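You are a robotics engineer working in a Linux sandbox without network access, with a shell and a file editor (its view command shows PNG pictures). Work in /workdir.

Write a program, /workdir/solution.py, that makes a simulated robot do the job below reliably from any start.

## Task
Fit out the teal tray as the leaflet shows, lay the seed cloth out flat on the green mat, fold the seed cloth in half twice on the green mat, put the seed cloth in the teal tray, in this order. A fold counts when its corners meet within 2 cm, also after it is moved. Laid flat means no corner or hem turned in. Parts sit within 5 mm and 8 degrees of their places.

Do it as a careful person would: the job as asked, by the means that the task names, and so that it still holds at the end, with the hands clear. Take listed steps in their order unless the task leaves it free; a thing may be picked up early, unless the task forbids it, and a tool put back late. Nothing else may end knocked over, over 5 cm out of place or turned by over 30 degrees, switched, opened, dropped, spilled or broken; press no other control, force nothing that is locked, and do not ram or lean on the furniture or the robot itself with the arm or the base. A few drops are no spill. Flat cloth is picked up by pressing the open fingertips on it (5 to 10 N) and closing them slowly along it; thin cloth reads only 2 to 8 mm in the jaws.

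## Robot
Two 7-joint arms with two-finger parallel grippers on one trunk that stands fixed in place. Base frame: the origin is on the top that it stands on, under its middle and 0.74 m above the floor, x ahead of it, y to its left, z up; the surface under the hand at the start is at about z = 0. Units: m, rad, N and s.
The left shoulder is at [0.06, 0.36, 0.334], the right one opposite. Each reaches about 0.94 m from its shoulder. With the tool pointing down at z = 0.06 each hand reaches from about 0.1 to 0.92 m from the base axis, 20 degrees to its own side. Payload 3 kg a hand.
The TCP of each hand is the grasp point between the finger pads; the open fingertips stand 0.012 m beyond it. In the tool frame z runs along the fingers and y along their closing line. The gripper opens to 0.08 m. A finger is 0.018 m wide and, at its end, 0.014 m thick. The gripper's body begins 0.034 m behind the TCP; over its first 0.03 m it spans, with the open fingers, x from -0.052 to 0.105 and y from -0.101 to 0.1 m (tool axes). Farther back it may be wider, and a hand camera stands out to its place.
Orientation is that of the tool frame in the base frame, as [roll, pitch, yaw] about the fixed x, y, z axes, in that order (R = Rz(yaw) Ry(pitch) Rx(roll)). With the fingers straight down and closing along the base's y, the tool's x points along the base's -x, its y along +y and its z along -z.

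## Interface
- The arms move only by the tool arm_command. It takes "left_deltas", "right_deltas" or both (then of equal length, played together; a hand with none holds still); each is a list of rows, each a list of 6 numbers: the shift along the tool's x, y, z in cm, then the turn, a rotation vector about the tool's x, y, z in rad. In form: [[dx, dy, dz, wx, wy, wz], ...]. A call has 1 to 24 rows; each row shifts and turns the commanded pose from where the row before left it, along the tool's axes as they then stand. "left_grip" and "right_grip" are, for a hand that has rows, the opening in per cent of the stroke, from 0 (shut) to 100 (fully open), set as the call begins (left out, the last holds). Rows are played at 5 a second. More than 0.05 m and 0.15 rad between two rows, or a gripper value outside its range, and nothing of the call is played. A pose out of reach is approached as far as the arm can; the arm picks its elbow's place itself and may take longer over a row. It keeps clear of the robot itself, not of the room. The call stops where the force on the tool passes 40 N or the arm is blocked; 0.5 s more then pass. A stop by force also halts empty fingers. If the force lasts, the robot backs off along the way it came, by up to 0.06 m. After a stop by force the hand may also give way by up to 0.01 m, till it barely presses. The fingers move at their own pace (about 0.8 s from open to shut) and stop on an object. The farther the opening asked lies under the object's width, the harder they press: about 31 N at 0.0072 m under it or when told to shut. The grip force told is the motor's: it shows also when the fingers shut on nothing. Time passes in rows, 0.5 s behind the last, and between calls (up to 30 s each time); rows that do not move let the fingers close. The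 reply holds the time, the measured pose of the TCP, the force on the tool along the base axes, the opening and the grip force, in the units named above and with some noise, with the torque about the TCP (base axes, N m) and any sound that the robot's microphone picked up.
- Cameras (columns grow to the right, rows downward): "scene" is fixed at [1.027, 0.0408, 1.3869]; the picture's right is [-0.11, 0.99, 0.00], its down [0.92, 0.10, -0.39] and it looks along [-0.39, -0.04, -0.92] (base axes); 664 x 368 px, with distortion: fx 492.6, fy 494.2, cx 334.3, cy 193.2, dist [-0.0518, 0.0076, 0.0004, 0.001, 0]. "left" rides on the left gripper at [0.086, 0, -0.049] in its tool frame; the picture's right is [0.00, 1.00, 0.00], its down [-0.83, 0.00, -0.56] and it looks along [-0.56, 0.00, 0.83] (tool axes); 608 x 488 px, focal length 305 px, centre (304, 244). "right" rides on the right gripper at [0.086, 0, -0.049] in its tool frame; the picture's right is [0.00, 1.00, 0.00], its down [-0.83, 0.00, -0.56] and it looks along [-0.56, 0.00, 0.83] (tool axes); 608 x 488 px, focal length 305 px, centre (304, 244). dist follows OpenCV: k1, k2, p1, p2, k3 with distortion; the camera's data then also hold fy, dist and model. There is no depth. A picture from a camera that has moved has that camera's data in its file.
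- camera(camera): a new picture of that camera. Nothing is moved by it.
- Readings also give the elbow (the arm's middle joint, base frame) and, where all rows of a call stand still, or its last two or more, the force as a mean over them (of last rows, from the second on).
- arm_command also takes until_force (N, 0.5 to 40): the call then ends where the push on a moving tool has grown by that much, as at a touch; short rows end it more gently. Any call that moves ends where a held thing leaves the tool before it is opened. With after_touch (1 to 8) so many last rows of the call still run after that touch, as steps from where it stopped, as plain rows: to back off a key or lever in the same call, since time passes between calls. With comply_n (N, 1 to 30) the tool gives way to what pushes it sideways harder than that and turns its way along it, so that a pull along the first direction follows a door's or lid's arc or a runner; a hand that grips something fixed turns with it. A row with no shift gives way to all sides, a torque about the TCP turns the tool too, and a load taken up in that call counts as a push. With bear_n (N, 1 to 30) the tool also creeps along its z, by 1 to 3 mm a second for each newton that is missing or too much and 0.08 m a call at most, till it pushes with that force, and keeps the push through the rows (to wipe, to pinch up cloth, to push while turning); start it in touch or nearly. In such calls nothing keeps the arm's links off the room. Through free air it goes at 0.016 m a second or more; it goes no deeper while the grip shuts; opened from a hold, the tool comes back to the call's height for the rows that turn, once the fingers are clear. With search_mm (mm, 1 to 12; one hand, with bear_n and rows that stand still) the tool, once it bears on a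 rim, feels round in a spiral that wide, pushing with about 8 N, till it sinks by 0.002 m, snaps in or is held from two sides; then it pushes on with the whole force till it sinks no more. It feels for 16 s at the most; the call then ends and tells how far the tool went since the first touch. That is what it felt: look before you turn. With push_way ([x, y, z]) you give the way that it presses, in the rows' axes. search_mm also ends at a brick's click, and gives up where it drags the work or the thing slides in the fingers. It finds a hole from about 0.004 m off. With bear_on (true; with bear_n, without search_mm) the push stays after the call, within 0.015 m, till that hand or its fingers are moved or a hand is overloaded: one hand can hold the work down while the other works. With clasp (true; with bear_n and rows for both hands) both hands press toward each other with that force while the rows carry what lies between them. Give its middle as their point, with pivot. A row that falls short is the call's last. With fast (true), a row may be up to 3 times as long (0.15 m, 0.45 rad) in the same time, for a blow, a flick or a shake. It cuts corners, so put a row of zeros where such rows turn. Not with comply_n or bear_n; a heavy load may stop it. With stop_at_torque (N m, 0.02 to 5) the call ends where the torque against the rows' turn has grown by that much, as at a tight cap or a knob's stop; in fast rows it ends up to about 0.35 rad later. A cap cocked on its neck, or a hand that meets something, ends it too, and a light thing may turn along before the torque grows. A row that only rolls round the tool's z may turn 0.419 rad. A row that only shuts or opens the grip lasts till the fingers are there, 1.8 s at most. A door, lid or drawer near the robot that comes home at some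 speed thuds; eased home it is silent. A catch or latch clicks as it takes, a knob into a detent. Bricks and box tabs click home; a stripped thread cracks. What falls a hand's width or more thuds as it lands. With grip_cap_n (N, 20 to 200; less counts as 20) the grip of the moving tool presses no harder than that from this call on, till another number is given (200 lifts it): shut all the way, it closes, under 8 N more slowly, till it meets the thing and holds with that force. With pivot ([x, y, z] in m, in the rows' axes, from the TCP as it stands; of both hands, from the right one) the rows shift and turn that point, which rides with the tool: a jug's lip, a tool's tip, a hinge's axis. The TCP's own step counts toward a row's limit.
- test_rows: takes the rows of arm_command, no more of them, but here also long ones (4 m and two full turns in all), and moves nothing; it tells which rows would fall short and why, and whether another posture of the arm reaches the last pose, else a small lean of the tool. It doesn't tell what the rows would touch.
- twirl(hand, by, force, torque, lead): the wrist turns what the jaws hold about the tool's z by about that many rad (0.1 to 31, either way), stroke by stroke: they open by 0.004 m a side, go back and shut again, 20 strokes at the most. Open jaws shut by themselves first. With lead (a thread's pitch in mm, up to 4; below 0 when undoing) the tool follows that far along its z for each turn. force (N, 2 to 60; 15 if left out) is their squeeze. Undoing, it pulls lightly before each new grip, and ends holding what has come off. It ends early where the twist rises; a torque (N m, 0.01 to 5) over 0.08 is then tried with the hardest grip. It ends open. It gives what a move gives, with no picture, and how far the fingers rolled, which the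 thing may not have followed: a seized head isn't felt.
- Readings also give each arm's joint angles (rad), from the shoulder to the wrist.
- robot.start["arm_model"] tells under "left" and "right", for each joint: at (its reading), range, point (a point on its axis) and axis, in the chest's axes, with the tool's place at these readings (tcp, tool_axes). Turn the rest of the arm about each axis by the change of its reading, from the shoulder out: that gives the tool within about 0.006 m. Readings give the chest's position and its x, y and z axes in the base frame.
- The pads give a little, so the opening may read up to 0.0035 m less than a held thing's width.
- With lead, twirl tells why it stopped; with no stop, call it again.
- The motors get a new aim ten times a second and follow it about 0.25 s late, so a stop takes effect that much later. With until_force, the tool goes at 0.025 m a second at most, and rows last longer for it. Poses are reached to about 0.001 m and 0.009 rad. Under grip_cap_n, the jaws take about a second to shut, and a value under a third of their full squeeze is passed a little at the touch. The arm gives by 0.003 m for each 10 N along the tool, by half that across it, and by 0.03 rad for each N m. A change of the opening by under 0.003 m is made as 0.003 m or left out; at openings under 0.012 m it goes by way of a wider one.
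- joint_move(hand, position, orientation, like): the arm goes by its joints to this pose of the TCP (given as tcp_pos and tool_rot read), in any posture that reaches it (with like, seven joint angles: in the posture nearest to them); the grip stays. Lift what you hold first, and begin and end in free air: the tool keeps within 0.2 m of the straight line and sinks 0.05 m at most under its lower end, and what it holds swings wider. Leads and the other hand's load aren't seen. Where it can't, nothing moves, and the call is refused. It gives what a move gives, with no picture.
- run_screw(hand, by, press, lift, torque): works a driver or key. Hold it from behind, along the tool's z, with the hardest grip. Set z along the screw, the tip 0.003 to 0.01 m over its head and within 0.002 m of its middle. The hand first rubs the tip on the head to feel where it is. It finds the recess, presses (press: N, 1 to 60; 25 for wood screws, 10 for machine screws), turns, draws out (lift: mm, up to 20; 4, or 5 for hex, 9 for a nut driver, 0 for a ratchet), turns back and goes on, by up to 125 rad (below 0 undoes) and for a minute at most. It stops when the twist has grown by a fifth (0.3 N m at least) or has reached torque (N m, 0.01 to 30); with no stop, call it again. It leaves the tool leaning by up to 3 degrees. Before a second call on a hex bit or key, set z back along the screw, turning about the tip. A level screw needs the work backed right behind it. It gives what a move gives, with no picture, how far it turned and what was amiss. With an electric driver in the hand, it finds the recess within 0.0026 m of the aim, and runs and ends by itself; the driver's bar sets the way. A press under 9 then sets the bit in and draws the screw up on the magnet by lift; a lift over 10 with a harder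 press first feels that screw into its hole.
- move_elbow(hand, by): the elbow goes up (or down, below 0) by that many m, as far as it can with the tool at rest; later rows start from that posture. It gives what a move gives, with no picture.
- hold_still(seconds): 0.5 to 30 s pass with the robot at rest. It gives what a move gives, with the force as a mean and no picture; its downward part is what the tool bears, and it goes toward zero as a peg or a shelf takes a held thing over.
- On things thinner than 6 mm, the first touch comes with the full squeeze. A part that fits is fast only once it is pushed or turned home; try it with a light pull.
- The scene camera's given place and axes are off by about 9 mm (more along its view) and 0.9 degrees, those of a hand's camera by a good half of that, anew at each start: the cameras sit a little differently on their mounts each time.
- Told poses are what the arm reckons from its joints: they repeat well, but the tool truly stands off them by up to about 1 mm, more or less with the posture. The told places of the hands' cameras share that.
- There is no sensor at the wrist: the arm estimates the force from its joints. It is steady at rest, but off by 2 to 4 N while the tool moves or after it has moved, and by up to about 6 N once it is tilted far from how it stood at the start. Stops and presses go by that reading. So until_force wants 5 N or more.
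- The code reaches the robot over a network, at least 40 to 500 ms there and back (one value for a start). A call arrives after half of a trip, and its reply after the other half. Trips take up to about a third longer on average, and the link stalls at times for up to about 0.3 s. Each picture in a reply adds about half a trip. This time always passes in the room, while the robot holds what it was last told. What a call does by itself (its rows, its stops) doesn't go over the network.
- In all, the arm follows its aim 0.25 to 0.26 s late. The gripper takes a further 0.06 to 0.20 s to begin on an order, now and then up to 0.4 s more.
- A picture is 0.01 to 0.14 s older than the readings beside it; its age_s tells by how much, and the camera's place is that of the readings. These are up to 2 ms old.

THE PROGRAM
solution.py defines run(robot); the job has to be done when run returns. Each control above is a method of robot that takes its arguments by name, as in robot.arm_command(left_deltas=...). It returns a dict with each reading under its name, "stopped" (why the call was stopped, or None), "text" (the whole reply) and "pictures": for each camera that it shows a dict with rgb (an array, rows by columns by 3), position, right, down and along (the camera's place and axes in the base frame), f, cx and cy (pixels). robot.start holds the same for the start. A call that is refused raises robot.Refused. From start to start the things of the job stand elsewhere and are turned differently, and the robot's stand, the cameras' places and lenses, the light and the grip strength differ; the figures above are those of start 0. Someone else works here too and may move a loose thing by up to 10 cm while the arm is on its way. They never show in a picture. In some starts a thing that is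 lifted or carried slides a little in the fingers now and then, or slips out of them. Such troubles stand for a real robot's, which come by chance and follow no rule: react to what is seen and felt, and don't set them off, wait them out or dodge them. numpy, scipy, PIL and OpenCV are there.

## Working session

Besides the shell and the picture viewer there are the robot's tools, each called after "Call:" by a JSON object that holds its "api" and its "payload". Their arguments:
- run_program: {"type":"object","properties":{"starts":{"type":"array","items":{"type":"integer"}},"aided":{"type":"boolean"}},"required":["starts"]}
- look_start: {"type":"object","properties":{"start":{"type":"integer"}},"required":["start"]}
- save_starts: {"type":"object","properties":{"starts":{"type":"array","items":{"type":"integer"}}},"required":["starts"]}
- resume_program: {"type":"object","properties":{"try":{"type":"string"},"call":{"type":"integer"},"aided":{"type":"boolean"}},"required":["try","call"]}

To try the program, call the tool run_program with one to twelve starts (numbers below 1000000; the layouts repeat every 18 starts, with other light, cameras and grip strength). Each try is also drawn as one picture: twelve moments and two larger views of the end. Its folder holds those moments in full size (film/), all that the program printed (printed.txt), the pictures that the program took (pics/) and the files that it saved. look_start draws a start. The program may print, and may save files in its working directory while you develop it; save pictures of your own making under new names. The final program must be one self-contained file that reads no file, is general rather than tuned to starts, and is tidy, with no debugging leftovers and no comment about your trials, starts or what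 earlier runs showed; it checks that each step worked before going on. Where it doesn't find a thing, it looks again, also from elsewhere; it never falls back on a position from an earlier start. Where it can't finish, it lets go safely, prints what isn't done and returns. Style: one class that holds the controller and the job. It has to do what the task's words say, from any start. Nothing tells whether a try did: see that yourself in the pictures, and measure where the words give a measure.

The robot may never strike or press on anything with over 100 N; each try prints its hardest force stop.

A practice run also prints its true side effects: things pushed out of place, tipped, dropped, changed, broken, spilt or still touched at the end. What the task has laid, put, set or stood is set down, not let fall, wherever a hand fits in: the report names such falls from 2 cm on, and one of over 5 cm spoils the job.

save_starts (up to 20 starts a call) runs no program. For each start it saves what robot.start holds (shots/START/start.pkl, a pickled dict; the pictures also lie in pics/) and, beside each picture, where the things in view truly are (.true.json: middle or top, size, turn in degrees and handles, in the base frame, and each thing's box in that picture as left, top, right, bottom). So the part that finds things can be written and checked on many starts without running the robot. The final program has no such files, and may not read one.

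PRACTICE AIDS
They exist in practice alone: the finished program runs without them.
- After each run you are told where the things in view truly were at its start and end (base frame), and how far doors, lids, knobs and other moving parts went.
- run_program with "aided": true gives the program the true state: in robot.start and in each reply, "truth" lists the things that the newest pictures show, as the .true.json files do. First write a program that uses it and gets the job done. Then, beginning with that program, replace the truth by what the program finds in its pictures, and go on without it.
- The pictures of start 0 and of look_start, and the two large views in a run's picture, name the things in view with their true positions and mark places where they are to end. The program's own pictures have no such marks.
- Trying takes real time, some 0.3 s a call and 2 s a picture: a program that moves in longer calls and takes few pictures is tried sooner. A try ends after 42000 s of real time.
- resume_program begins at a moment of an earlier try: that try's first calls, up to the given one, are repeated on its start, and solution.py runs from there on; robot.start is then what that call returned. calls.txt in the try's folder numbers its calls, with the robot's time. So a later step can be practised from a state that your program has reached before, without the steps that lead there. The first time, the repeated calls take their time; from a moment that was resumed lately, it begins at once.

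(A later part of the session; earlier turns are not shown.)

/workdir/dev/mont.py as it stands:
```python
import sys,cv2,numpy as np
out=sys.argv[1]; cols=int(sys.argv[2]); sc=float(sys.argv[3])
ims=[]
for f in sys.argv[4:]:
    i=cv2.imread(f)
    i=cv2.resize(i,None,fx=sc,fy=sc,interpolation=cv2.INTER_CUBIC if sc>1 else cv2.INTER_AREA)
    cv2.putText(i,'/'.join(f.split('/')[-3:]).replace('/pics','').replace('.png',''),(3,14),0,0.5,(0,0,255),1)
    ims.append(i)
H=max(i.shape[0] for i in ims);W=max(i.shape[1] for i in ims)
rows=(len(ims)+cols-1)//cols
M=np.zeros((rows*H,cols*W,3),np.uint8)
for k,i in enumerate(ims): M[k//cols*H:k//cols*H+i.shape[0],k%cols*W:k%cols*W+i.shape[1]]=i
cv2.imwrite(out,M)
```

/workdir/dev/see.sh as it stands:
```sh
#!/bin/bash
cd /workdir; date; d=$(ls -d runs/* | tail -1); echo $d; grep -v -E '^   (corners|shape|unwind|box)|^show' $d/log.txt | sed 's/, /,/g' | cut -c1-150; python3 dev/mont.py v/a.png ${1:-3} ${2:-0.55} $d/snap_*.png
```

```bash
cd /workdir && cat src/g_cloth.py src/h_job.py
```

```text
    # ------------------------------------------------------------ handling the cloth

    def watch_pose(self, hand):
        return camera_pose(self.mat[:2] + [0.0, 0.2 * SIDE[hand]], 0.41, -SIDE[hand] * np.pi / 2, -0.05)

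    def rest_pose(self, hand):
        return pose(self.mat[:2] + [-0.05, 0.38 * SIDE[hand]], 0.3, -SIDE[hand] * np.pi / 2)

    def apart(self, hand, p=None):
        """A pose above a low one, and to the hand's own side of it: the way on which two hands pass each other."""
        p = self.aim[hand] if p is None else p
        return pose(p[:2] + [0.0, 0.1 * SIDE[hand]], 0.22, *p[3:]) if p[2] < 0.2 else p

    def see_cloth(self):
        self.move({hand: [self.apart(hand), self.watch_pose(hand)] for hand in HANDS}, opening=STROKE)
        views = [self.look(hand) for hand in HANDS]
        self.unwind()
        self.leaflet = locate_leaflet(views, self.mat) or self.leaflet
        edge = cloth_outline(views, self.mat, self.leaflet)
        if edge is None:
            raise Trouble("the cloth was not found")
        return edge

    def can_press(self, hand, p, opening):
        on_table = np.abs(p[1] - self.mat[1]) < 0.2 and p[0] < self.mat[0] + 0.2
        return (on_table and in_reach(hand, p) and np.linalg.norm(p[:2] - shoulder(hand)) > STIFF_RANGE
                and self.room_at(p, opening) > 0.003)

    def can_pinch(self, grips):
        """Whether both hands can make their pinches at once."""
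        gap = min(gap_between(*(grips[hand].stages[k][0] for hand in HANDS)) for k in (0, -1))
        return gap > 0.015 and all(self.can_press(hand, grip.pose, grip.opening) for hand, grip in grips.items())

    def grips_at(self, hand, edge, tip):
        """The ways in which a hand can pinch a tip of the cloth, each with a cost."""
        grips = []
        for sign in (1, -1):
            near, hem, far = edge[(tip.index + sign * np.array([4, 10, 22])) % len(edge)]
            inward = sign * left_of(unit(far - near))
            width = chord(edge, hem, inward)
            for yaw in heading(far - near) + np.pi * np.arange(-2, 3):
                grips.append((0.0, hem_grip(hem, inward, yaw) if width > 0.03 else
                              plain_grip(hem + inward * width / 2, yaw, edge)))
        for yaw in heading(tip.inward) + np.pi * np.arange(-2, 3):
            grips.append((0.5 * (tip.angle > 75), plain_grip(tip.point + 0.022 * tip.inward, yaw, edge)))
        return [(cost + sum(0.6 for p in self.misses if np.linalg.norm((p - grip.pose)[:4] * [1, 1, 0, 0.03]) < 0.012), grip)
                for cost, grip in grips if self.can_press(hand, grip.pose, grip.opening)]

    def press(self, poses, force):
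        """Bring the fingertips down from just above their poses until they press on the cloth."""
        self.move(poses, step=0.013)
        self.stay(poses, 6, bear_n=force)
        LOG('pressed', self)

    def gather(self, grips, force):
        """Press the open fingertips on the cloth, close them slowly along it and lift a little."""
        pressing = {hand: grip for hand, grip in grips.items() if not grip.astride}
        for hand in grips.keys() - pressing.keys():
            self.lower(hand, raised(grips[hand].pose, -0.0088), 0.008)
            self.stay([hand], 1, opening=0.0)
        if pressing:
            self.press({hand: grip.pose for hand, grip in pressing.items()}, force)
        for stage in zip(*(grip.stages[1:] for grip in pressing.values())):
            if self.move({hand: pose(p, self.aim[hand][2], *p[3:]) for hand, (p, _) in zip(pressing, stage)}, step=0.0112, rest=1,
                         bear_n=force, **{hand + "_grip": 100 * gap / STROKE for hand, (_, gap) in zip(pressing, stage)}):
                break
        LOG('pinch', self)
        self.move({hand: raised(self.aim[hand], 0.015) for hand in grips}, opening=0.0, rest=1)
        LOG('lifted', self)

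    def pinch(self, grips, force=8, least=0.0008, tries=1):
        """Pinch the cloth up with one hand or both; returns whether they hold enough of it."""
        self.move({hand: [self.apart(hand, grips[hand].pose), raised(grips[hand].pose, 0.12)] if hand in grips
                   else [self.rest_pose(hand)] * 2 for hand in HANDS})
        missed = grips
        for _ in range(tries):
            self.move({hand: raised(grip.pose, 0.025) for hand, grip in missed.items()}, rest=1,
                      **{hand + "_grip": 100 * grip.opening / STROKE for hand, grip in missed.items()})
            self.gather(missed, force)
            missed = {hand: grip for hand, grip in grips.items() if self.width(hand) < least}
            if not missed:
                return True
        self.misses += [grip.pose for grip in missed.values()]
        self.let_go(grips)
        return False

    def let_go(self, hands, lift=0.1):
        self.stay(hands, 1, opening=0.03)
        self.move({hand: raised(self.aim[hand], lift) for hand in hands}, rest=1)

    def sweep(self, hem, outward):
        """Smooth a hem out to a point: one finger pins the cloth while the opening jaws slide the other over it."""
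        options = [(abs(yaw - self.aim[hand][3]) + 8 * np.linalg.norm(hem - self.aim[hand][:2]), hand, stroke_to(hem, outward, yaw))
                   for hand in HANDS for yaw in heading(outward) + np.pi * np.arange(-2.5, 3)]
        options = [(cost, hand, stroke) for cost, hand, stroke in options if all(self.can_press(hand, *stage) for stage in stroke)]
        if not options:
            NOTE('   no sweep', hem, outward)
            return
        _, hand, stroke = min(options, key=lambda option: option[0])
        start = stroke[0][0]
        self.rise([OTHER[hand]])
        self.move({OTHER[hand]: self.rest_pose(OTHER[hand])})
        self.move({hand: [pose(self.aim[hand], max(self.aim[hand][2], 0.12), *self.aim[hand][3:]), raised(start, 0.1), raised(start, 0.035)]}, opening=0.0)
        self.press({hand: raised(start, 0.009)}, 6)
        for p, opening in stroke[1:]:
            self.move({hand: pose(p, self.aim[hand][2], *p[3:])}, step=0.0135, rest=1, opening=opening, bear_n=6)
        LOG('swept', self, [hand])
        self.move({hand: raised(self.aim[hand], 0.04)}, rest=1)

    # ------------------------------------------------------------ laying the cloth flat

    def choose_tip(self, edge):
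        """The grip for one hand on the tip that sticks out most."""
        options = [(cost - 12 * np.linalg.norm(tip.point - edge.mean(0)) - 4 * tip.point[0] + 0.01 * tip.angle
                    + 0.4 * (way(grip.pose[3]) @ tip.inward < 0) + 0.1 * abs(grip.pose[3] + SIDE[hand] * 2.3)
                    - 6 * SIDE[hand] * self.mat[1], hand, grip)
                   for tip in cloth_tips(edge) for hand in HANDS for cost, grip in self.grips_at(hand, edge, tip)]
        if not options:
            raise Trouble("no part of the cloth can be reached")
        _, hand, grip = min(options, key=lambda option: option[0])
        return {hand: grip}

    def choose_pair(self, edge, held):
        """The grips for both hands on the most promising two tips, or None."""
        pairs = [(pair_worth(edge, a, b, held), a, b) for a, b in combinations(cloth_tips(edge), 2)]
        best, choice = 0.25, None
        for worth, a, b in sorted(pairs, key=lambda pair: -pair[0]):
            for on_left, on_right in ((a, b), (b, a)) if worth > best else ():
                swing = wrap(np.pi / 2 - heading(on_left.point - on_right.point))
                for (cost_l, left), (cost_r, right) in product(self.grips_at("left", edge, on_left),
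                                                               self.grips_at("right", edge, on_right)):
                    askew = abs(left.pose[3] + swing + np.pi / 2) + abs(right.pose[3] + swing - np.pi / 2)
                    score = worth - 0.3 * (cost_l + cost_r) - 0.07 * askew - 0.03 * abs(swing)
                    if score > best and abs(swing) < 2.0 and self.can_pinch({"left": left, "right": right}):
                        best, choice = score, {"left": left, "right": right}
        return choice

    def whole_hem(self, shape):
        """The grips for both hands near the ends of a straight hem of full length, or None."""
        options = []
        for k, order, insets in product(range(4), (1, -1), product((0.02, 0.035, 0.05, 0.065), repeat=2)):
            along, length = unit(shape.sides[k]), shape.lengths[k]
            swing = wrap(np.pi / 2 - heading(order * along))
            askew = np.abs(unit(shape.sides[[k - 1, (k + 1) % 4]]) @ along).sum()
            if abs(length - CLOTH) < 0.018 and shape.dents[k][0] < 0.02 and askew < 0.45 and abs(swing) < 2.0:
                grips = {hand: hem_grip(shape.corners[k] + (length / 2 + order * SIDE[hand] * (length / 2 - inset)) * along,
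                                        left_of(along), -swing - SIDE[hand] * np.pi / 2) for hand, inset in zip(HANDS, insets)}
                options.append((askew + 0.2 * abs(swing) + 5 * sum(insets), grips))
        return next((grips for _, grips in sorted(options, key=lambda option: option[0]) if self.can_pinch(grips)), None)

    def trail(self, hand):
        """Let the cloth hang from one hand, and trail it across the mat; returns where it was let go."""
        side, mat = SIDE[hand], self.mat[:2]
        yaw = -side * 2.6
        self.move({OTHER[hand]: self.rest_pose(OTHER[hand])})
        start, end = mat + [0.18, 0.16 * side], mat + [-0.08, -0.15 * side]
        self.carry({hand: [raised(self.aim[hand], 0.04), pose(mat, 0.3, yaw), leaning(start, 0.43, yaw, 0.25)]}, rest=3)
        self.carry({hand: [pose(end + 0.15 * (start - end), 0.05, yaw), pose(end, 0.028, -side * np.pi)]}, step=0.03)
        self.let_go([hand])
        return [end]

    def spread(self):
        """Let the cloth hang taut between both hands, and draw it on to the mat; returns where it was let go.

        It is drawn in over the table's edge, which keeps the trailing hem from tucking under.
        """
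        left, right = self.aim["left"], self.aim["right"]
        middle, span = (left[:2] + right[:2]) / 2, np.linalg.norm(left[:2] - right[:2])
        start = heading(left - right)
        swing = wrap(np.pi / 2 - start)
        askew = {hand: np.clip(self.aim[hand][3] + swing + SIDE[hand] * np.pi / 2, -1.5, 1.5) for hand in HANDS}

        def line(ahead, z, width, share, lean=0.0):
            return {hand: leaning(self.mat[:2] + [ahead, SIDE[hand] * width / 2], z,
                                  share * askew[hand] - SIDE[hand] * np.pi / 2, lean) for hand in HANDS}

        share = next((k for k in (1.0, 0.7, 0.4) if gap_between(*line(0.0, 0.4, span, k).values()) > 0.03), 0.0)
        top = line(0.03, 0.38, span, share)
        self.carry({hand: [pose(middle + k * (self.mat[:2] + [0.03, 0.0] - middle) + SIDE[hand] * span / 2 * way(start + k * swing),
                                0.03 + 0.35 * k ** 0.7, self.aim[hand][3] + k * (top[hand][3] - self.aim[hand][3]))
                           for k in (0.03, 0.25, 0.5, 0.75, 1.0)] for hand in HANDS})
        LOG('up', self)
        self.carry(line(0.03, 0.38, 1.4 * CLOTH, share), step=0.01, until_force=5)
        LOG('stretched', self)
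        span = min(self.aim["left"][1] - self.aim["right"][1] - 0.005, CLOTH + 0.015)
        ends = product(np.arange(-0.105 if span < CLOTH else -0.045, -0.04, 0.005), (0.0, -0.15, -0.3))
        end, lean = next(((ahead, lean) for ahead, lean in ends
                          if min(map(self.room_at, line(ahead, 0.018, span, share, lean).values())) > 0.008), (-0.04, 0.0))
        self.carry(line(0.25, 0.34, span, share, 0.35), step=0.025, rest=2)
        self.carry({hand: [line(ahead, z, span, share, tilt)[hand]
                           for ahead, z, tilt in ((0.25, 0.24, 0.35), (0.2, 0.17, 0.35), (end + 0.06, 0.045, 0.0))]
                    for hand in HANDS}, step=0.025)
        self.carry(line(end, 0.018, span, share, lean), step=0.015)
        LOG('laid', self)
        held = [self.aim[hand][:2] for hand in HANDS]
        self.let_go(HANDS, 0.13)
        return held

    def smooth(self, edge):
        """Sweep out the rolled hems and corners of an open cloth, as long as that helps; returns its outline after that."""
        tried, areas = [], []
        for _ in range(SWEEPS):
            shape = shape_of(edge)
            areas.append(shape.area)
            flaws = [(hem, outward) for hem, outward in flaws_of(shape)
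                     if not any(np.linalg.norm(hem - old) < 0.06 and outward @ old_way > 0.9 for old, old_way in tried)]
            if not flaws or not is_open(shape) or lies_flat(shape) or (len(areas) > 4 and areas[-1] < areas[-5] + 0.01):
                break
            SHOW(self, edge, {'left': stroke_to(*flaws[0], heading(flaws[0][1]) + np.pi / 2)[-1][0]}, 'sweep')
            tried.append(flaws[0])
            self.sweep(*flaws[0])
            edge = self.see_cloth()
        return edge

    def lay_flat(self):
        """Open the cloth out pass by pass; returns its outline once it lies flat."""
        held, areas = [], []
        for _ in range(PASSES):
            edge = self.smooth(self.see_cloth())
            shape = shape_of(edge)
            if lies_flat(shape):
                SHOW(self, edge, {}, 'FLAT')
                return edge
            areas.append(shape.area)
            stuck = len(areas) > 7 or (len(areas) > 3 and max(areas[-4:]) < min(0.65, areas[-4] + 0.05))
            grips = self.whole_hem(shape) if shape.area > 0.7 and not stuck and not self.misses else None
            grips = grips or (self.choose_pair(edge, held) if shape.area > 0.19 and not stuck else None)
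            grips = grips or self.choose_tip(edge)
            SHOW(self, edge, {h: g.pose for h, g in grips.items()})
            if not self.pinch(grips):
                continue
            self.misses = []
            try:
                held = self.spread() if len(grips) == 2 else self.trail(*grips)
            except Slip:
                LOG('slip', self)
                held = self.recover_cloth()
            if len(held) < 2:
                areas = []
        raise Trouble("the cloth would not lie flat")

    def recover_cloth(self):
        """After a slip, trail the cloth out with a hand that still holds it."""
        holding = sorted((hand for hand in HANDS if self.holds(hand) and self.width(hand) < 0.02), key=self.width)
        if holding:
            self.stay([hand for hand in HANDS if hand != holding[0]], 1, opening=STROKE)
            try:
                return self.trail(holding[0])
            except Slip:
                pass
        self.let_go(HANDS)
        return []

    # ------------------------------------------------------------ folding the cloth

    def fold_once(self, edge):
        """Lift the cloth by both ends of its middle line till the halves hang together, and draw it on to the mat.

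        Returns whether the hands got hold of it.
        """
        corners = hem_crossings(edge)
        left, right = (hem_of(corners, SIDE[hand] * np.pi / 2).middle for hand in HANDS)
        middle, line = (left + right) / 2, heading(left - right)
        reach = (edge[np.abs(cross(way(line), edge - middle)) < 0.015] - middle) @ way(line)
        middle, span = middle + (reach.max() + reach.min()) / 2 * way(line), np.ptp(reach) - 0.04

        def through(*stops):
            return {hand: [leaning(self.mat[:2] + [ahead, SIDE[hand] * span / 2], z, -SIDE[hand] * np.pi / 2, lean)
                           for ahead, z, lean in stops] for hand in HANDS}

        grips = {hand: plain_grip(middle + SIDE[hand] * span / 2 * way(line), line - np.pi * (hand == "left")) for hand in HANDS}
        SHOW(self, edge, {h: g.pose for h, g in grips.items()}, 'fold')
        if not self.can_pinch(grips):
            raise Trouble("the cloth lies out of reach for the first fold")
        if not self.pinch(grips, tries=3):
            return False
        CN(self, 'pinched')
        self.carry({hand: raised(self.aim[hand], 0.06) for hand in HANDS}, step=0.015)
        self.carry(through((0.12, 0.2, 0.0), (0.25, 0.19, 0.3), (0.25, 0.11, 0.3)), step=0.02, rest=2)
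        CN(self, 'up')
        self.carry(through((0.2, 0.075, 0.3), (0.02, 0.035, 0.0), (-0.035, 0.022, 0.0)), step=0.015)
        CN(self, 'laid')
        self.let_go(HANDS)
        return True

    def fold_again(self, edge, hand):
        """Take a hand's end of the folded cloth by its middle, lay it on the other end and smooth it out.

        Returns whether the hand got hold of both layers.
        """
        side, corners = SIDE[hand], four_corners(edge)
        near = hem_of(corners, side * np.pi / 2)
        half = np.linalg.norm(near.middle - hem_of(corners, -side * np.pi / 2).middle) / 2

        def over(hem, facing, inside, z):
            ahead = facing - side * np.pi / 2
            return pose(hem.middle - inside * way(facing) + FOLD_ASIDE * way(ahead), TIP + z, ahead)

        start = over(near, near.facing, 0.0, 0.0)
        grip = hem_grip(start[:2], -way(near.facing), start[3], thickness=0.0016)
        SHOW(self, edge, {hand: grip.pose}, 'fold')
        if not self.can_press(hand, grip.pose, grip.opening):
            raise Trouble("the cloth lies out of reach for the second fold")
        if not self.pinch({hand: grip}, least=TWO_LAYERS):
            self.sweep(start[:2], way(near.facing))
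            return False
        CN(self, 'pinched')
        flap = half - HEM_DEPTH
        self.carry({hand: [over(near, near.facing, half - (flap - 0.004) * np.cos(a), 0.85 * flap * np.sin(a) + 0.005)
                           for a in np.radians((30, 60, 90, 112, 135))]}, step=0.02, rest=1)
        outward = -way(near.facing)
        rest = cloth_outline([self.look(hand)], self.mat, self.leaflet, (self.aim[hand][:2] + 0.035 * outward, outward))
        if rest is None:
            raise Trouble("the cloth's other end was not seen")
        far = hem_of(four_corners(rest), near.facing - np.pi)
        NOTE('   far', np.round(far.middle * 1000), round(far.facing, 3), round(far.length, 3), 'near', np.round(near.middle * 1000), round(near.facing, 3))
        CN(self, 'over', 0, False)
        self.carry({hand: [over(far, far.facing + np.pi, -HEM_DEPTH - short, z) for short, z in ((0.017, 0.04), (0.002, 0.008))]},
                   step=0.012, rest=1)
        LOG('laid', self); CN(self, 'laid')
        self.let_go([hand], 0.04)
        CN(self, 'open')
        for aside in (FOLD_ASIDE, 0.025 - far.length / 2, far.length / 2 - 0.022):
            self.sweep(far.middle + side * aside * left_of(way(far.facing)), way(far.facing))
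            CN(self, 'swept')
        return True

    def fold(self, edge):
        """Fold the flat cloth twice; returns its outline.

        A cloth that is out of square has its lower layer standing out at one end after the first fold.
        That end is turned over, since the lower layer has the longer way round the second fold.
        """
        hand = "right" if skew_of(edge) > 0 else "left"
        NOTE('   skew %.1f' % (1000 * skew_of(edge)), hand)
        for folds, make in ((1, self.fold_once), (2, lambda half: self.fold_again(half, hand))):
            for _ in range(GIVE_UP):
                made = make(edge)
                edge = self.see_cloth()
                CN(self, 'FOLDED' if made else 'MISSED', 0, False)
                if made:
                    break
            if not is_folded(edge, folds):
                SHOW(self, edge, {}, 'BAD')
                raise Trouble("a fold did not come out square")
        SHOW(self, edge, {}, 'stack')
        return edge

    # ------------------------------------------------------------ putting the cloth in the tray

    def stow(self):
        """Take the folded cloth by its spine, which faces the tray, and draw it in over the rim."""
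        hand = "left"
        for _ in range(GIVE_UP):
            self.see_tray(hand)
            edge = self.see_cloth()
            spine = hem_of(four_corners(edge), np.pi / 2)
            outward = way(spine.facing)
            near = edge[np.abs(cross(outward, edge - spine.middle)) < 0.015] - spine.middle
            grip = hem_grip(spine.middle + (near @ outward).max() * outward, -outward, spine.facing - np.pi / 2,
                            SPINE_DEPTH, SPINE_OPENING, 0.004, 0.009)
            if self.can_press(hand, grip.pose, grip.opening) and self.pinch({hand: grip}, 10):
                break
        else:
            raise Trouble("the folded cloth could not be picked up")
        CN(self, 'spine'); SNAP(self, 'spine', [hand])

        def in_tray(across, z):
            return beside(self.tray, (0.008, across), TIP + z)

        start = shifted(raised(self.aim[hand], 0.03), 0.03 * outward)
        self.carry({hand: [start, in_tray(-0.16, 0.055)]}, step=0.015)
        CN(self, 'turned')
        self.carry({hand: [in_tray(-0.08, 0.055)]}, step=0.015, rest=1)
        self.tray_stayed(hand)
        self.carry({hand: [in_tray(-0.02, 0.048), in_tray(0.027, 0.027)]}, step=0.015)
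        LOG('stowed', self); CN(self, 'stowed'); SNAP(self, 'stowed', [hand])
        self.move({hand: in_tray(0.057, 0.027)}, step=0.008, opening=SPINE_OPENING, rest=1)
        CN(self, 'opened'); SNAP(self, 'opened', [hand])
        self.move({hand: raised(self.aim[hand], 0.14)})
        edge = self.see_cloth_in_tray()
        CN(self, 'END', 0, False); self._views = self._views[-1:] * 2; SHOW(self, edge, {}, 'end', 0.25)
        if edge is None or np.abs((edge - self.tray[:2]) @ turned(self.tray[3])[:2, :2]).max() > TRAY[0] / 2 - 0.008:
            raise Trouble("the cloth does not lie within the tray")
        NOTE('   in tray', is_folded(edge, 2))
        CORNERVIEW(self, 'left', edge, 0.016)

    def see_cloth_in_tray(self):
        """The outline of what lies of the cloth over the tray, or None."""
        self.move({"left": self.aim["left"]}, opening=STROKE)
        self.see_tray("left")
        self.travel("left", camera_pose(beside(self.tray, (0.0, 0.02), 0.0), 0.3, self.tray[3] - np.pi / 2, -0.3))
        return outline_in_tray(self.look("left"), self.tray)

    def unfold(self):
        """Take the cloth by its top layer, wherever it lies, and trail it out on the mat."""
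        if any(0.0008 < self.width(hand) < 0.02 for hand in HANDS) and self.recover_cloth():
            return
        for attempt in range(GIVE_UP):
            edge = self.see_cloth_in_tray()
            if edge is not None and area_of(edge) > 0.012:
                seat = min(SLOTS[1:3], key=lambda slot: abs(slot + 0.026 - cross(way(self.tray[3]), edge.mean(0) - self.tray[:2])))
                hand, place = "left", beside(self.tray, (0.04 - 0.02 * attempt, seat), 0.0)
                grip = plain_grip(place, self.tray[3] - np.pi / 2)
                grip.pose[2] += TRAY_FLOOR + LATH[2] + 0.006
            else:
                edge = self.see_cloth()
                corner = edge[np.argmax(edge @ way(-np.pi / 4))]
                hand, place = "right", corner + (0.04 + 0.015 * attempt) * unit(edge.mean(0) - corner)
                grip = plain_grip(place, np.pi / 2)
                if not self.can_press(hand, grip.pose, grip.opening):
                    return
            if self.pinch({hand: grip}):
                self.move({hand: raised(self.aim[hand], 0.2)}, step=0.025)
                self.recover_cloth()
                return

    # ------------------------------------------------------------ the job

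    def handle_cloth(self):
        """Lay the cloth flat, fold it and put it in the tray; what comes out badly is begun afresh."""
        for remaining in reversed(range(FRESH_STARTS)):
            self.done, self.misses = 1, []
            edge = self.lay_flat()
            try:
                self.done = 2
                self.fold(edge)
                self.done = 3
                self.stow()
                self.done = 4
                return
            except Trouble as trouble:
                NOTE('TROUBLE', trouble)
                if not remaining:
                    raise
                self.unfold()

    def withdraw(self):
        """Set down on the mat whatever a hand still holds, and take both hands clear."""
        for hand in HANDS:
            if self.holds(hand) and self.state[hand + "_grasp_force"] > 5 and self.mat is not None:
                place = pose(self.mat[:2] + [0.02, 0.08 * SIDE[hand]], 0.016, self.aim[hand][3])
                if all(self.aim[hand][2] > 0.04 for hand in HANDS):
                    with suppress(Trouble):
                        self.travel(hand, raised(place, SAFE_HEIGHT))
                self.lower(hand, pose(self.aim[hand], place[2], *self.aim[hand][3:]), 0.1)
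                self.release(hand, min(self.width(hand) + 0.03, STROKE))
        self.rise(HANDS)
        self.stay(HANDS, 2, opening=STROKE)

    def work(self):
        try:
            self.survey()
            self.fit_laths()
            self.fit_label()
            self.rise(HANDS)
            NOTE('PARTS DONE')
            self.handle_cloth()
        except (Trouble, self.robot.Refused) as trouble:
            print(f"Stopped, because {trouble}. Not done: {'; '.join(STEPS[self.done:])}.")
        self.withdraw()


def run(robot):
    SproutingTrayJob(robot).work()
```

```bash
cd /workdir && cat src/d_cloth_vision.py
```

```text
# ---------------------------------------------------------------- the cloth

def pale_mask(rgb, bright):
    """Cream cloth and paper, as against the grey table, the mat, wood and the tray."""
    red, blue = chroma(rgb, 1.0)
    return ((cv2.GaussianBlur(rgb[..., 0], (0, 0), 1.0) > bright) | (blue - red > 0.07)) & (blue - red < 0.34) & (red < 0.08)


def locate_leaflet(views, mat):
    """The line of the leaflet's foot, as its outward normal and its distance along that, or None."""
    grid = table_grid(mat[:2] + [-0.36, -0.26], mat[:2] + [-0.08, 0.26], 0.002)
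    falls = []
    for view in views:
        light = hide_fingers(view, np.log(cv2.GaussianBlur(view.rgb[..., 0], (0, 0), 1.0) + 4))
        light = sample(light, project(view, at(grid, 0.0)), np.nan)
        falls.append(np.clip((light[:-4] - light[4:]) / 0.15, -1, 1))
    fall = np.nan_to_num(np.fmin.reduce(falls))
    points = grid[2:-2]
    off_mat_edge = np.abs((points - mat[:2]) @ way(mat[2]) + mat[3] / 2) > 0.007
    points, fall = points[(fall > 0.3) & off_mat_edge], fall[(fall > 0.3) & off_mat_edge]
    lines = []
    for angle in np.radians(np.arange(-35, 35.1, 0.5)):
        votes = np.convolve(np.histogram(points @ way(angle), 250, (0.1, 0.6), weights=fall)[0], np.ones(4), "same")
        lines.append((votes.max(), angle, 0.104 + 0.002 * votes.argmax()))
    votes, angle, depth = max(lines)
    return SimpleNamespace(normal=way(angle), depth=depth) if votes > 200 else None


def cloth_outline(views, mat, leaflet, beyond=None):
    """The outline of the cloth on the table, anticlockwise in 2 mm steps, or None.

    With beyond, a point and a direction, only the part that lies ahead of that point counts.
    """
    grid = table_grid(mat[:2] - [0.26, 0.32], mat[:2] + [0.22, 0.32], 0.001)
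    on_mat = np.abs((grid - mat[:2]) @ turned(mat[2])[:2, :2]).max(-1) < mat[3] / 2 - 0.003
    maps = []
    for view in views:
        pixels = project(view, at(grid, 0.002))
        smooth = cv2.GaussianBlur(view.rgb, (0, 0), 0.7)
        redness = hide_fingers(view, (smooth[..., 0] + 4) / (smooth[..., 1] + 4))
        over_mat = np.clip((sample(redness, pixels, np.nan) - 0.80) / 0.24, 0, 1)
        light = np.median(np.append(sample(smooth[..., 0], pixels)[on_mat & (over_mat > 0.9)], 255.0))
        over_table = sample(hide_fingers(view, pale_mask(view.rgb, 0.88 * light)), pixels, np.nan)
        maps.append(np.where(on_mat, over_mat, over_table))
    maps = np.array(maps)
    cloth = (np.nan_to_num(maps, nan=1.0).min(0) > 0.5) & np.isfinite(maps).any(0)
    if leaflet is not None:
        cloth &= grid @ leaflet.normal > leaflet.depth + 0.004
    if beyond is not None:
        cloth &= (grid - beyond[0]) @ beyond[1] > 0
    cloth = cv2.morphologyEx(cloth.astype(np.uint8), cv2.MORPH_CLOSE, np.ones((3, 3)))
    cloth = cv2.morphologyEx(cloth, cv2.MORPH_OPEN, np.ones((4, 4)), anchor=(1, 1))
    count, labels = cv2.connectedComponents(cloth)
    if count < 2:
        return None
    return evened(contour_of(labels == 1 + np.bincount(labels[on_mat], minlength=count)[1:].argmax(), grid))


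def outline_in_tray(view, tray):
    """The outline of the cloth as far as it lies over the tray, or None."""
    grid = table_grid(tray[:2] - 0.16, tray[:2] + 0.16, 0.001)
    red, blue = chroma(view.rgb, 0.8)
    pale = sample(hide_fingers(view, (blue - red > -0.2) & (blue - red < 0.45)), project(view, at(grid, 0.022))) > 0.5
    pale &= covered(grid - tray[:2], tray[3], TRAY - 0.004, 0.001) > 0.5
    return evened(contour_of(cv2.morphologyEx(pale.astype(np.uint8), cv2.MORPH_OPEN, np.ones((9, 9))), grid))


def evened(edge):
    """A contour made smooth and anticlockwise, in 2 mm steps, or None if it is too small for the cloth."""
    if edge is None or abs(area_of(edge)) < 0.002:
        return None
    edge = edge if area_of(edge) > 0 else edge[::-1]
    edge = np.mean([np.roll(edge, k, 0) for k in (-1, 0, 1)], 0)
    run = np.append(0, np.cumsum(np.linalg.norm(np.roll(edge, -1, 0) - edge, axis=1)))
    steps = np.linspace(0, run[-1], round(run[-1] / 0.002), endpoint=False)
    return np.column_stack([np.interp(steps, run, np.append(edge[:, k], edge[0, k])) for k in (0, 1)])


def inner_angles(edge, span):
    ahead, behind = np.roll(edge, -span, 0) - edge, np.roll(edge, span, 0) - edge
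    return np.degrees(np.arctan2(cross(ahead, behind), (ahead * behind).sum(1)) % (2 * np.pi))


def cloth_tips(edge):
    """The outline's pointed places, each with how much it looks like a free corner of the cloth."""
    fine, coarse = inner_angles(edge, 8), inner_angles(edge, 17)
    mean = 0.6 * fine + 0.4 * coarse
    lowest = np.min([np.roll(mean, k) for k in range(-9, 10)], 0)
    tips = []
    for k in np.flatnonzero((mean <= lowest) & (mean < 158)):
        inward = unit(unit(edge[(k + 14) % len(edge)] - edge[k]) + unit(edge[k - 14] - edge[k]))
        square = np.exp(-((fine[k] - 96) / 16) ** 2 - ((coarse[k] - 92) / 13) ** 2)
        sharp = 0.45 / (1 + np.exp((min(fine[k], coarse[k]) - 100) / 8))
        tips.append(SimpleNamespace(index=k, point=edge[k], inward=inward, angle=mean[k],
                                    corner=max(square, sharp, 0.03)))
    return tips


def hem_between(edge, a, b):
    """How far the outline strays from the straight line between two of its tips."""
    if (b.index - a.index) % len(edge) > len(edge) / 2:
        a, b = b, a
    part = np.roll(edge, -a.index, 0)[:(b.index - a.index) % len(edge) + 1]
    return np.abs(cross(unit(b.point - a.point), part - a.point)).max()


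def four_corners(edge):
    """The corners of a roughly rectangular outline, anticlockwise."""
    turn = np.radians(cv2.minAreaRect(edge.astype(np.float32))[2])
    return np.array([edge[np.argmax(edge @ way(turn + (k + 0.5) * np.pi / 2))] for k in range(4)])


def hem_crossings(edge):
    """Where the straight lines of a rectangular outline's sides cross; unlike its corners, these don't curl."""
    corners, lines = four_corners(edge), []
    for a, b in zip(corners, np.roll(corners, -1, 0)):
        off = edge - (a + b) / 2
        side = edge[(np.abs(off @ unit(b - a)) < 0.42 * np.linalg.norm(b - a)) & (np.abs(cross(unit(b - a), off)) < 0.025)]
        *along, x, y = cv2.fitLine(1000 * np.vstack([a, side, b]).astype(np.float32), cv2.DIST_HUBER, 0, 0.01, 0.001).ravel()
        lines.append([*left_of(along), left_of(along) @ [x, y] / 1000])
    pairs = np.stack([np.roll(lines, 1, 0), lines], 1)
    return np.linalg.solve(pairs[..., :2], pairs[..., 2:])[..., 0]


def shape_of(edge):
    """An outline as a quadrangle: its corners, their angles, its sides and the deepest dent in each."""
    corners = four_corners(edge)
    places = [np.argmin(np.linalg.norm(edge - corner, axis=1)) for corner in corners]
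    sides = np.roll(corners, -1, 0) - corners
    dents = []
    for place, following, side in zip(places, np.roll(places, -1), sides):
        part = np.roll(edge, -place, 0)[:(following - place) % len(edge) + 1]
        depths = cross(unit(side), part - part[0])
        dents.append((depths.max(), part[depths.argmax()]))
    return SimpleNamespace(corners=corners, angles=inner_angles(edge, 8)[places], sides=sides,
                           lengths=np.linalg.norm(sides, axis=1), dents=dents, area=area_of(edge) / CLOTH ** 2)


def is_open(shape):
    return shape.area > 0.82 and shape.lengths.min() > CLOTH - 0.075 and max(depth for depth, _ in shape.dents) < 0.04


def lies_flat(shape):
    return (shape.area > 0.97 and shape.lengths.min() > CLOTH - 0.019 and shape.angles.max() < 122
            and max(depth for depth, _ in shape.dents) < 0.009)


def is_folded(edge, folds):
    """Whether an outline is that of the cloth folded squarely in half, once or twice."""
    sides = np.sort(cv2.minAreaRect(1000 * edge.astype(np.float32))[1]) / 1000
    excess = sides - CLOTH / np.array([2, folds])
    NOTE('   box', np.round(sides * 1000), round(area_of(edge) / sides.prod(), 3))
    return -0.014 < excess.min() and excess.max() < 0.015 and area_of(edge) > (0.97 - 0.025 * folds) * sides.prod()


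def flaws_of(shape):
    """Where an open cloth falls short of its square: the points that its hems should reach, each with the way out."""
    flaws = []
    for k, (corner, side, length, (depth, dent)) in enumerate(zip(shape.corners, shape.sides, shape.lengths, shape.dents)):
        along, lack = unit(side), min(CLOTH - length, 0.02)
        inward = left_of(along)
        if shape.angles[k] > 114:
            outward = unit(unit(shape.sides[k - 1]) - along)
            flaws.append((0, corner + 0.012 * outward, outward))
        if lack > 0.01:
            flaws += [(1, corner + 0.018 * inward - lack * along, -along), (1, corner + side + 0.018 * inward + lack * along, along)]
        if depth > 0.007:
            flaws.append((2, dent - depth * inward, -inward))
    return [flaw[1:] for flaw in sorted(flaws, key=lambda flaw: (flaw[0], flaw[2][0]))]


def end_of(corners, direction):
    """The two corners that lie farthest in a direction, the left one first."""
    pair = corners[np.argsort(corners @ direction)[2:]]
    return pair[np.argsort(-pair @ left_of(direction))]


def hem_of(corners, facing):
    """The side of a quadrangle that faces about one way: its middle, its length and the way it truly faces."""
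    left, right = end_of(corners, way(facing))
    return SimpleNamespace(middle=(left + right) / 2, length=np.linalg.norm(left - right),
                           facing=facing + wrap(heading(left - right) - np.pi / 2 - facing))


def skew_of(edge):
    """How far the front hem of a flat cloth lies to the left of its rear hem."""
    front, left, rear, right = (hem_of(hem_crossings(edge), k * np.pi / 2).middle for k in range(4))
    return (front - rear) @ unit(left - right)


def encloses(edge, point):
    return cv2.pointPolygonTest(edge.astype(np.float32), (float(point[0]), float(point[1])), False) >= 0


def chord(edge, point, direction):
    """How far the cloth reaches from a point of its outline, up to 6 cm."""
    return next((d for d in np.arange(0.008, 0.06, 0.002) if not encloses(edge, point + d * direction)), 0.06)


def pair_worth(edge, a, b, held):
    """How much stretching the cloth between two tips promises, given where it was last let go.

    The best is two neighbouring corners. Next come the two ends of a long roll, which are opposite
    corners and let the other two hang out, and then a corner and a far point of its hem. The tip
    that trailed last is a corner, and the line to it from a single held point a diagonal.
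    """
    span = np.linalg.norm(a.point - b.point)
    if span > 1.15 * CLOTH and area_of(edge) < 0.5 * CLOTH ** 2 and len(held) < 2:
        return 1.0
    if not 0.13 < span < 1.07 * CLOTH:
        return 0.0
    corner, was_held, aside = [a.corner, b.corner], [False, False], 1.0
    if len(held):
        away = np.linalg.norm(edge - held[0], axis=1) if len(held) == 1 else np.abs(cross(unit(held[0] - held[1]), edge - held[1]))
        for k, tip in enumerate((a, b)):
            trailing = np.clip(1 - (away.max() - away[tip.index]) / 0.06, 0, 1)
            was_held[k] = away[tip.index] < 0.045
            corner[k] = 0.6 * corner[k] if was_held[k] else max(corner[k], 0.9 * trailing * (tip.angle < 125))
        if len(held) == 1:
            axis = unit(edge[away.argmax()] - held[0])
            aside = np.clip(max(abs(cross(axis, tip.point - held[0])) for tip in (a, b)) / 0.08, 0.1, 1)
    straight = np.exp(-(hem_between(edge, a, b) / 0.018) ** 2)
    neighbours = corner[0] * corner[1] * np.exp(-((span - CLOTH) / 0.05) ** 2)
    worth = min(span / CLOTH, 1) * (0.25 + max(corner)) * (0.55 + 0.45 * straight) + neighbours + 0.3 * min(corner)
    return worth * aside * (0.3 if all(was_held) else 1.0)
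```

```bash
cd /workdir && dev/see.sh 3 0.6
```

```text
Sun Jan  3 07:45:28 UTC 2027
runs/065_start9
 675.1 pressed   l [461 384 300] F[0 0 1] w80.0 g0 | r [472   4  14] F[1 0 5] w44.1 g0 |  rt11
 683.1 pinch     l [461 384 300] F[0 0 1] w80.0 g0 | r [470   4  14] F[2 3 7] w3.2 g41 |  rt35
 684.1 lifted    l [461 384 300] F[0 0 1] w80.0 g0 | r [469   3  26] F[0 2 0] w3.2 g42 |  rt39
   CN mid [[585,-123,6],[585,124,1],[584,128,8],[588,-115,5]] pairs 8 9 all 251 0.097
   crest [610.  -3.  51.] aside -6
   CN astride [[585,-123,6],[585,124,1],[584,128,8],[588,-115,5]] pairs 8 9 all 251 0.097
 705.8 shut      l [594  -2  50] F[-1  0  1] w6.1 g16 | r [470   4  90] F[2 1 0] w3.2 g41 |  rt101
   CN shut [[588,-115,6],[589,114,1],[588,118,8],[592,-106,3]] pairs 8 10 all 233 0.097
   CN turned [[654,94,48],[642,76,43],[621,91,46],[648,91,71]] pairs 22 24 all 37 0.208
 722.0 laid      l [476  69  26] F[0 0 1] w4.1 g41 | r [475 -61  26] F[ 1  1 -2] w3.2 g41 |  rt173
   CN laid [[610,95,7],[611,85,3],[610,88,1],[586,102,1]] pairs 4 9 all 30 0.042
   CN FOLDED [[611,95,7],[611,85,3],[611,88,1],[587,102,1]] pairs 4 9 all 29 0.022
   CN free [[611,95,7],[611,85,3],[611,88,1],[587,102,1]] pairs 4 9 all 29 0.022
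```

View /workdir/v/a.png

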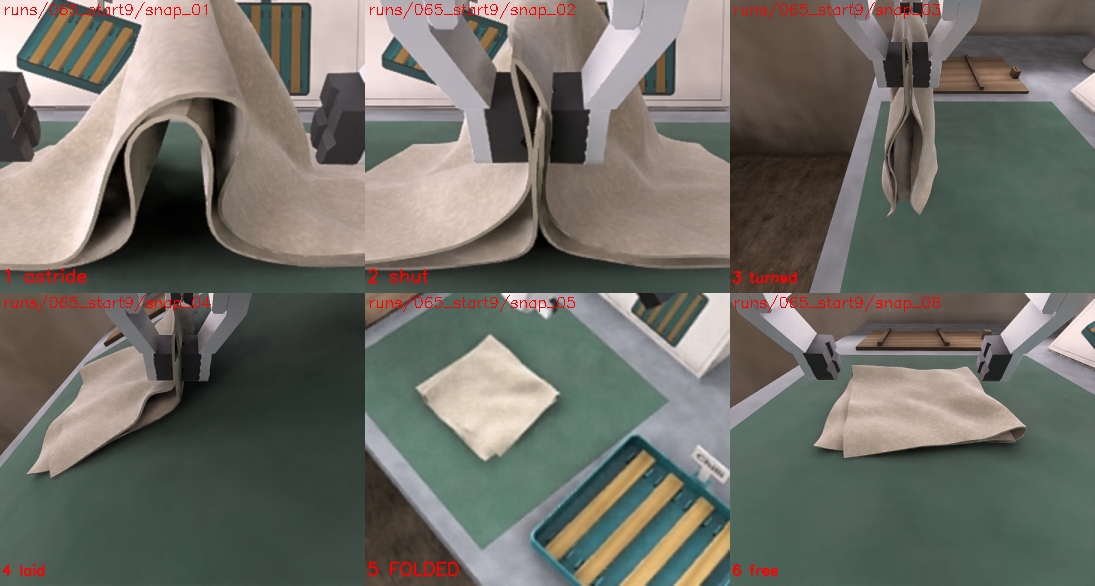

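```bash
cd /workdir && cat dev/sum.sh; for d in runs/055_*; do echo $d; grep -E '   CN ' $d/log.txt | awk '{printf "%s:%s/%s/%s ", $2, $5, $6, $8}'; echo; done
```

```text
#!/bin/bash
cd /workdir; n=${1:-$(ls -d runs/* | tail -1 | sed 's/runs.//; s/_.*//')}
for d in runs/${n}_*; do echo "== $d: $(grep '^show' $d/log.txt | sed 's/show [0-9]* //; s/ *area / /; s/ open.*//; s/sweep /s/' | tr '\n' ' ' | tr -s ' ')"; grep -E "TROUBLE|CN (${2:-FOLDED|END})|slip |FORCE" $d/log.txt | cut -c1-150; done
runs/055_start0
pinched:270/273/417 up:14/16/320 laid:6/8/320 FOLDED:7/8/320 pinched:6/46/310 over:6/16/145 laid:7/38/70 open:4/5/12 swept:5/5/12 swept:5/5/12 swept:4/6/12 FOLDED:4/6/12 spine:4/6/14 turned:4/7/15 stowed:2/7/23 opened:5/7/22 
runs/055_start1

runs/055_start10
pinched:276/276/418 up:22/26/319 laid:4/8/317 FOLDED:4/8/317 pinched:8/30/305 over:8/54/151 laid:8/56/95 open:8/17/128 swept:7/12/26 swept:7/10/26 swept:5/10/26 FOLDED:5/10/26 spine:5/12/27 turned:6/10/27 stowed:8/10/26 opened:6/11/26 
runs/055_start12
pinched:270/273/414 up:10/13/309 laid:5/6/317 FOLDED:5/6/317 pinched:7/13/300 over:7/18/122 laid:6/36/71 open:6/22/48 swept:7/8/32 swept:6/10/32 swept:6/16/36 FOLDED:6/16/36 spine:6/15/36 turned:6/14/31 stowed:6/14/24 opened:6/14/24 
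runs/055_start13

runs/055_start17
pinched:266/274/422 up:9/31/317 laid:5/6/318 FOLDED:6/6/318 pinched:6/9/311 over:5/16/136 laid:7/10/68 open:7/46/70 swept:2/3/21 swept:2/4/22 swept:2/3/21 FOLDED:2/3/21 spine:2/3/18 turned:2/4/17 stowed:2/3/15 opened:3/4/15 
runs/055_start3

runs/055_start4
pinched:264/270/421 up:20/46/322 laid:6/15/322 FOLDED:6/15/322 MISSED:6/9/313 pinched:6/10/313 over:6/6/127 laid:7/11/55 open:4/6/12 swept:3/5/11 swept:3/5/10 swept:2/5/10 FOLDED:2/5/10 spine:4/5/19 turned:7/11/28 stowed:7/14/31 opened:6/14/30 
runs/055_start5
pinched:264/269/416 up:29/40/321 laid:5/10/322 FOLDED:5/11/322 pinched:11/14/311 over:11/18/125 laid:10/21/55 open:10/20/38 swept:9/14/23 swept:9/13/23 swept:9/13/23 FOLDED:9/13/23 spine:8/13/25 turned:9/11/27 stowed:10/16/27 opened:10/16/27 
runs/055_start7
pinched:264/265/416 up:10/34/319 laid:6/6/319 FOLDED:6/6/319 pinched:6/8/313 over:6/7/134 laid:7/11/64 open:2/4/15 swept:2/3/16 swept:2/3/16 swept:2/2/14 FOLDED:2/2/14 spine:3/3/15 turned:3/3/15 stowed:2/5/14 opened:2/6/14 
runs/055_start8
pinched:275/275/421 up:21/27/316 laid:8/9/317 FOLDED:9/11/317 pinched:10/28/308 over:10/13/129 laid:11/11/59 open:3/9/15 swept:2/8/14 swept:2/8/14 swept:2/6/14 FOLDED:2/6/14 
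runs/055_start9
pinched:262/275/423 up:10/35/320 laid:9/9/323 FOLDED:9/9/322 MISSED:8/12/319 MISSED:8/13/320 MISSED:9/13/323 MISSED:9/13/320 
```

```bash
cd /workdir && for d in runs/055_*; do echo $d; grep -E '   CN (FOLDED|laid|END|opened)' $d/log.txt | tail -n +2 | cut -c7-110; done
```

```text
runs/055_start0
FOLDED [[612,-157,6],[615,-151,5],[614,163,1],[613,155,3]] pairs 7 8 all 320 0.009
laid [[612,-154,7],[615,-148,7],[604,-84,8],[600,-100,42]] pairs 7 38 all 70 0.042
FOLDED [[613,-146,3],[616,-141,3],[619,-138,10],[619,-142,6]] pairs 4 6 all 12 0.014
opened [[603,238,21],[607,235,21],[616,255,25],[608,242,23]] pairs 5 7 all 22 0.044
runs/055_start1
runs/055_start10
FOLDED [[615,-108,1],[614,206,9],[614,209,11],[617,-100,3]] pairs 4 8 all 317 0.012
laid [[619,-104,1],[566,-35,40],[574,-97,34],[621,-96,2]] pairs 8 56 all 95 0.04
FOLDED [[618,-109,1],[612,-119,5],[610,-128,1],[620,-104,2]] pairs 5 10 all 26 0.019
opened [[622,293,17],[621,298,20],[618,283,17],[622,309,19]] pairs 6 11 all 26 0.052
runs/055_start12
FOLDED [[615,61,6],[613,-250,3],[613,-256,1],[613,57,5]] pairs 5 6 all 317 0.011
laid [[595,-238,35],[619,-247,3],[620,-253,1],[579,-206,35]] pairs 6 36 all 71 0.035
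FOLDED [[598,-256,11],[625,-233,3],[625,-239,1],[612,-248,8]] pairs 6 16 all 36 0.022
opened [[586,118,33],[608,120,23],[606,115,25],[600,131,25]] pairs 6 14 all 24 0.048
runs/055_start13
runs/055_start17
FOLDED [[615,-102,7],[615,210,5],[614,216,4],[614,-102,1]] pairs 6 6 all 318 0.01
laid [[607,-111,8],[610,-51,12],[606,-43,8],[607,-110,1]] pairs 7 10 all 68 0.041
FOLDED [[606,-104,3],[611,-122,9],[612,-120,11],[606,-103,1]] pairs 2 3 all 21 0.021
opened [[612,291,18],[613,279,26],[616,281,28],[610,289,17]] pairs 3 4 all 15 0.049
runs/055_start3
runs/055_start4
FOLDED [[613,-103,5],[612,205,7],[611,219,1],[615,-99,1]] pairs 6 15 all 322 0.011
laid [[614,-99,6],[609,-55,31],[605,-48,23],[616,-95,1]] pairs 7 11 all 55 0.052
FOLDED [[614,-92,4],[615,-90,5],[613,-84,10],[616,-87,1]] pairs 2 5 all 10 0.015
opened [[610,268,32],[609,282,25],[613,297,24],[611,268,26]] pairs 6 14 all 30 0.038
runs/055_start5
FOLDED [[614,-254,1],[616,-244,5],[615,68,2],[614,63,1]] pairs 5 11 all 322 0.011
laid [[612,-251,1],[614,-242,4],[612,-219,19],[598,-204,25]] pairs 10 21 all 55 0.044
FOLDED [[615,-240,1],[616,-231,3],[611,-253,6],[613,-238,14]] pairs 9 13 all 23 0.022
opened [[590,119,10],[592,125,18],[586,119,32],[592,138,29]] pairs 10 16 all 27 0.045
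runs/055_start7
FOLDED [[613,68,1],[613,62,3],[615,-251,7],[615,-250,1]] pairs 6 6 all 319 0.009
laid [[608,-186,9],[608,-190,15],[613,-248,12],[614,-249,1]] pairs 7 11 all 64 0.048
FOLDED [[620,-250,13],[618,-251,12],[613,-248,3],[613,-247,1]] pairs 2 2 all 14 0.016
opened [[601,135,33],[601,135,31],[594,134,26],[595,134,20]] pairs 2 6 all 14 0.033
runs/055_start8
FOLDED [[615,-148,18],[613,-151,8],[616,166,1],[617,159,6]] pairs 9 11 all 317 0.018
laid [[615,-144,18],[613,-148,8],[613,-89,15],[613,-92,26]] pairs 11 11 all 59 0.026
FOLDED [[618,-141,5],[617,-142,4],[629,-137,10],[628,-138,4]] pairs 2 6 all 14 0.015
runs/055_start9
FOLDED [[613,-156,6],[615,162,1],[616,166,9],[616,-148,5]] pairs 9 9 all 322 0.011
```

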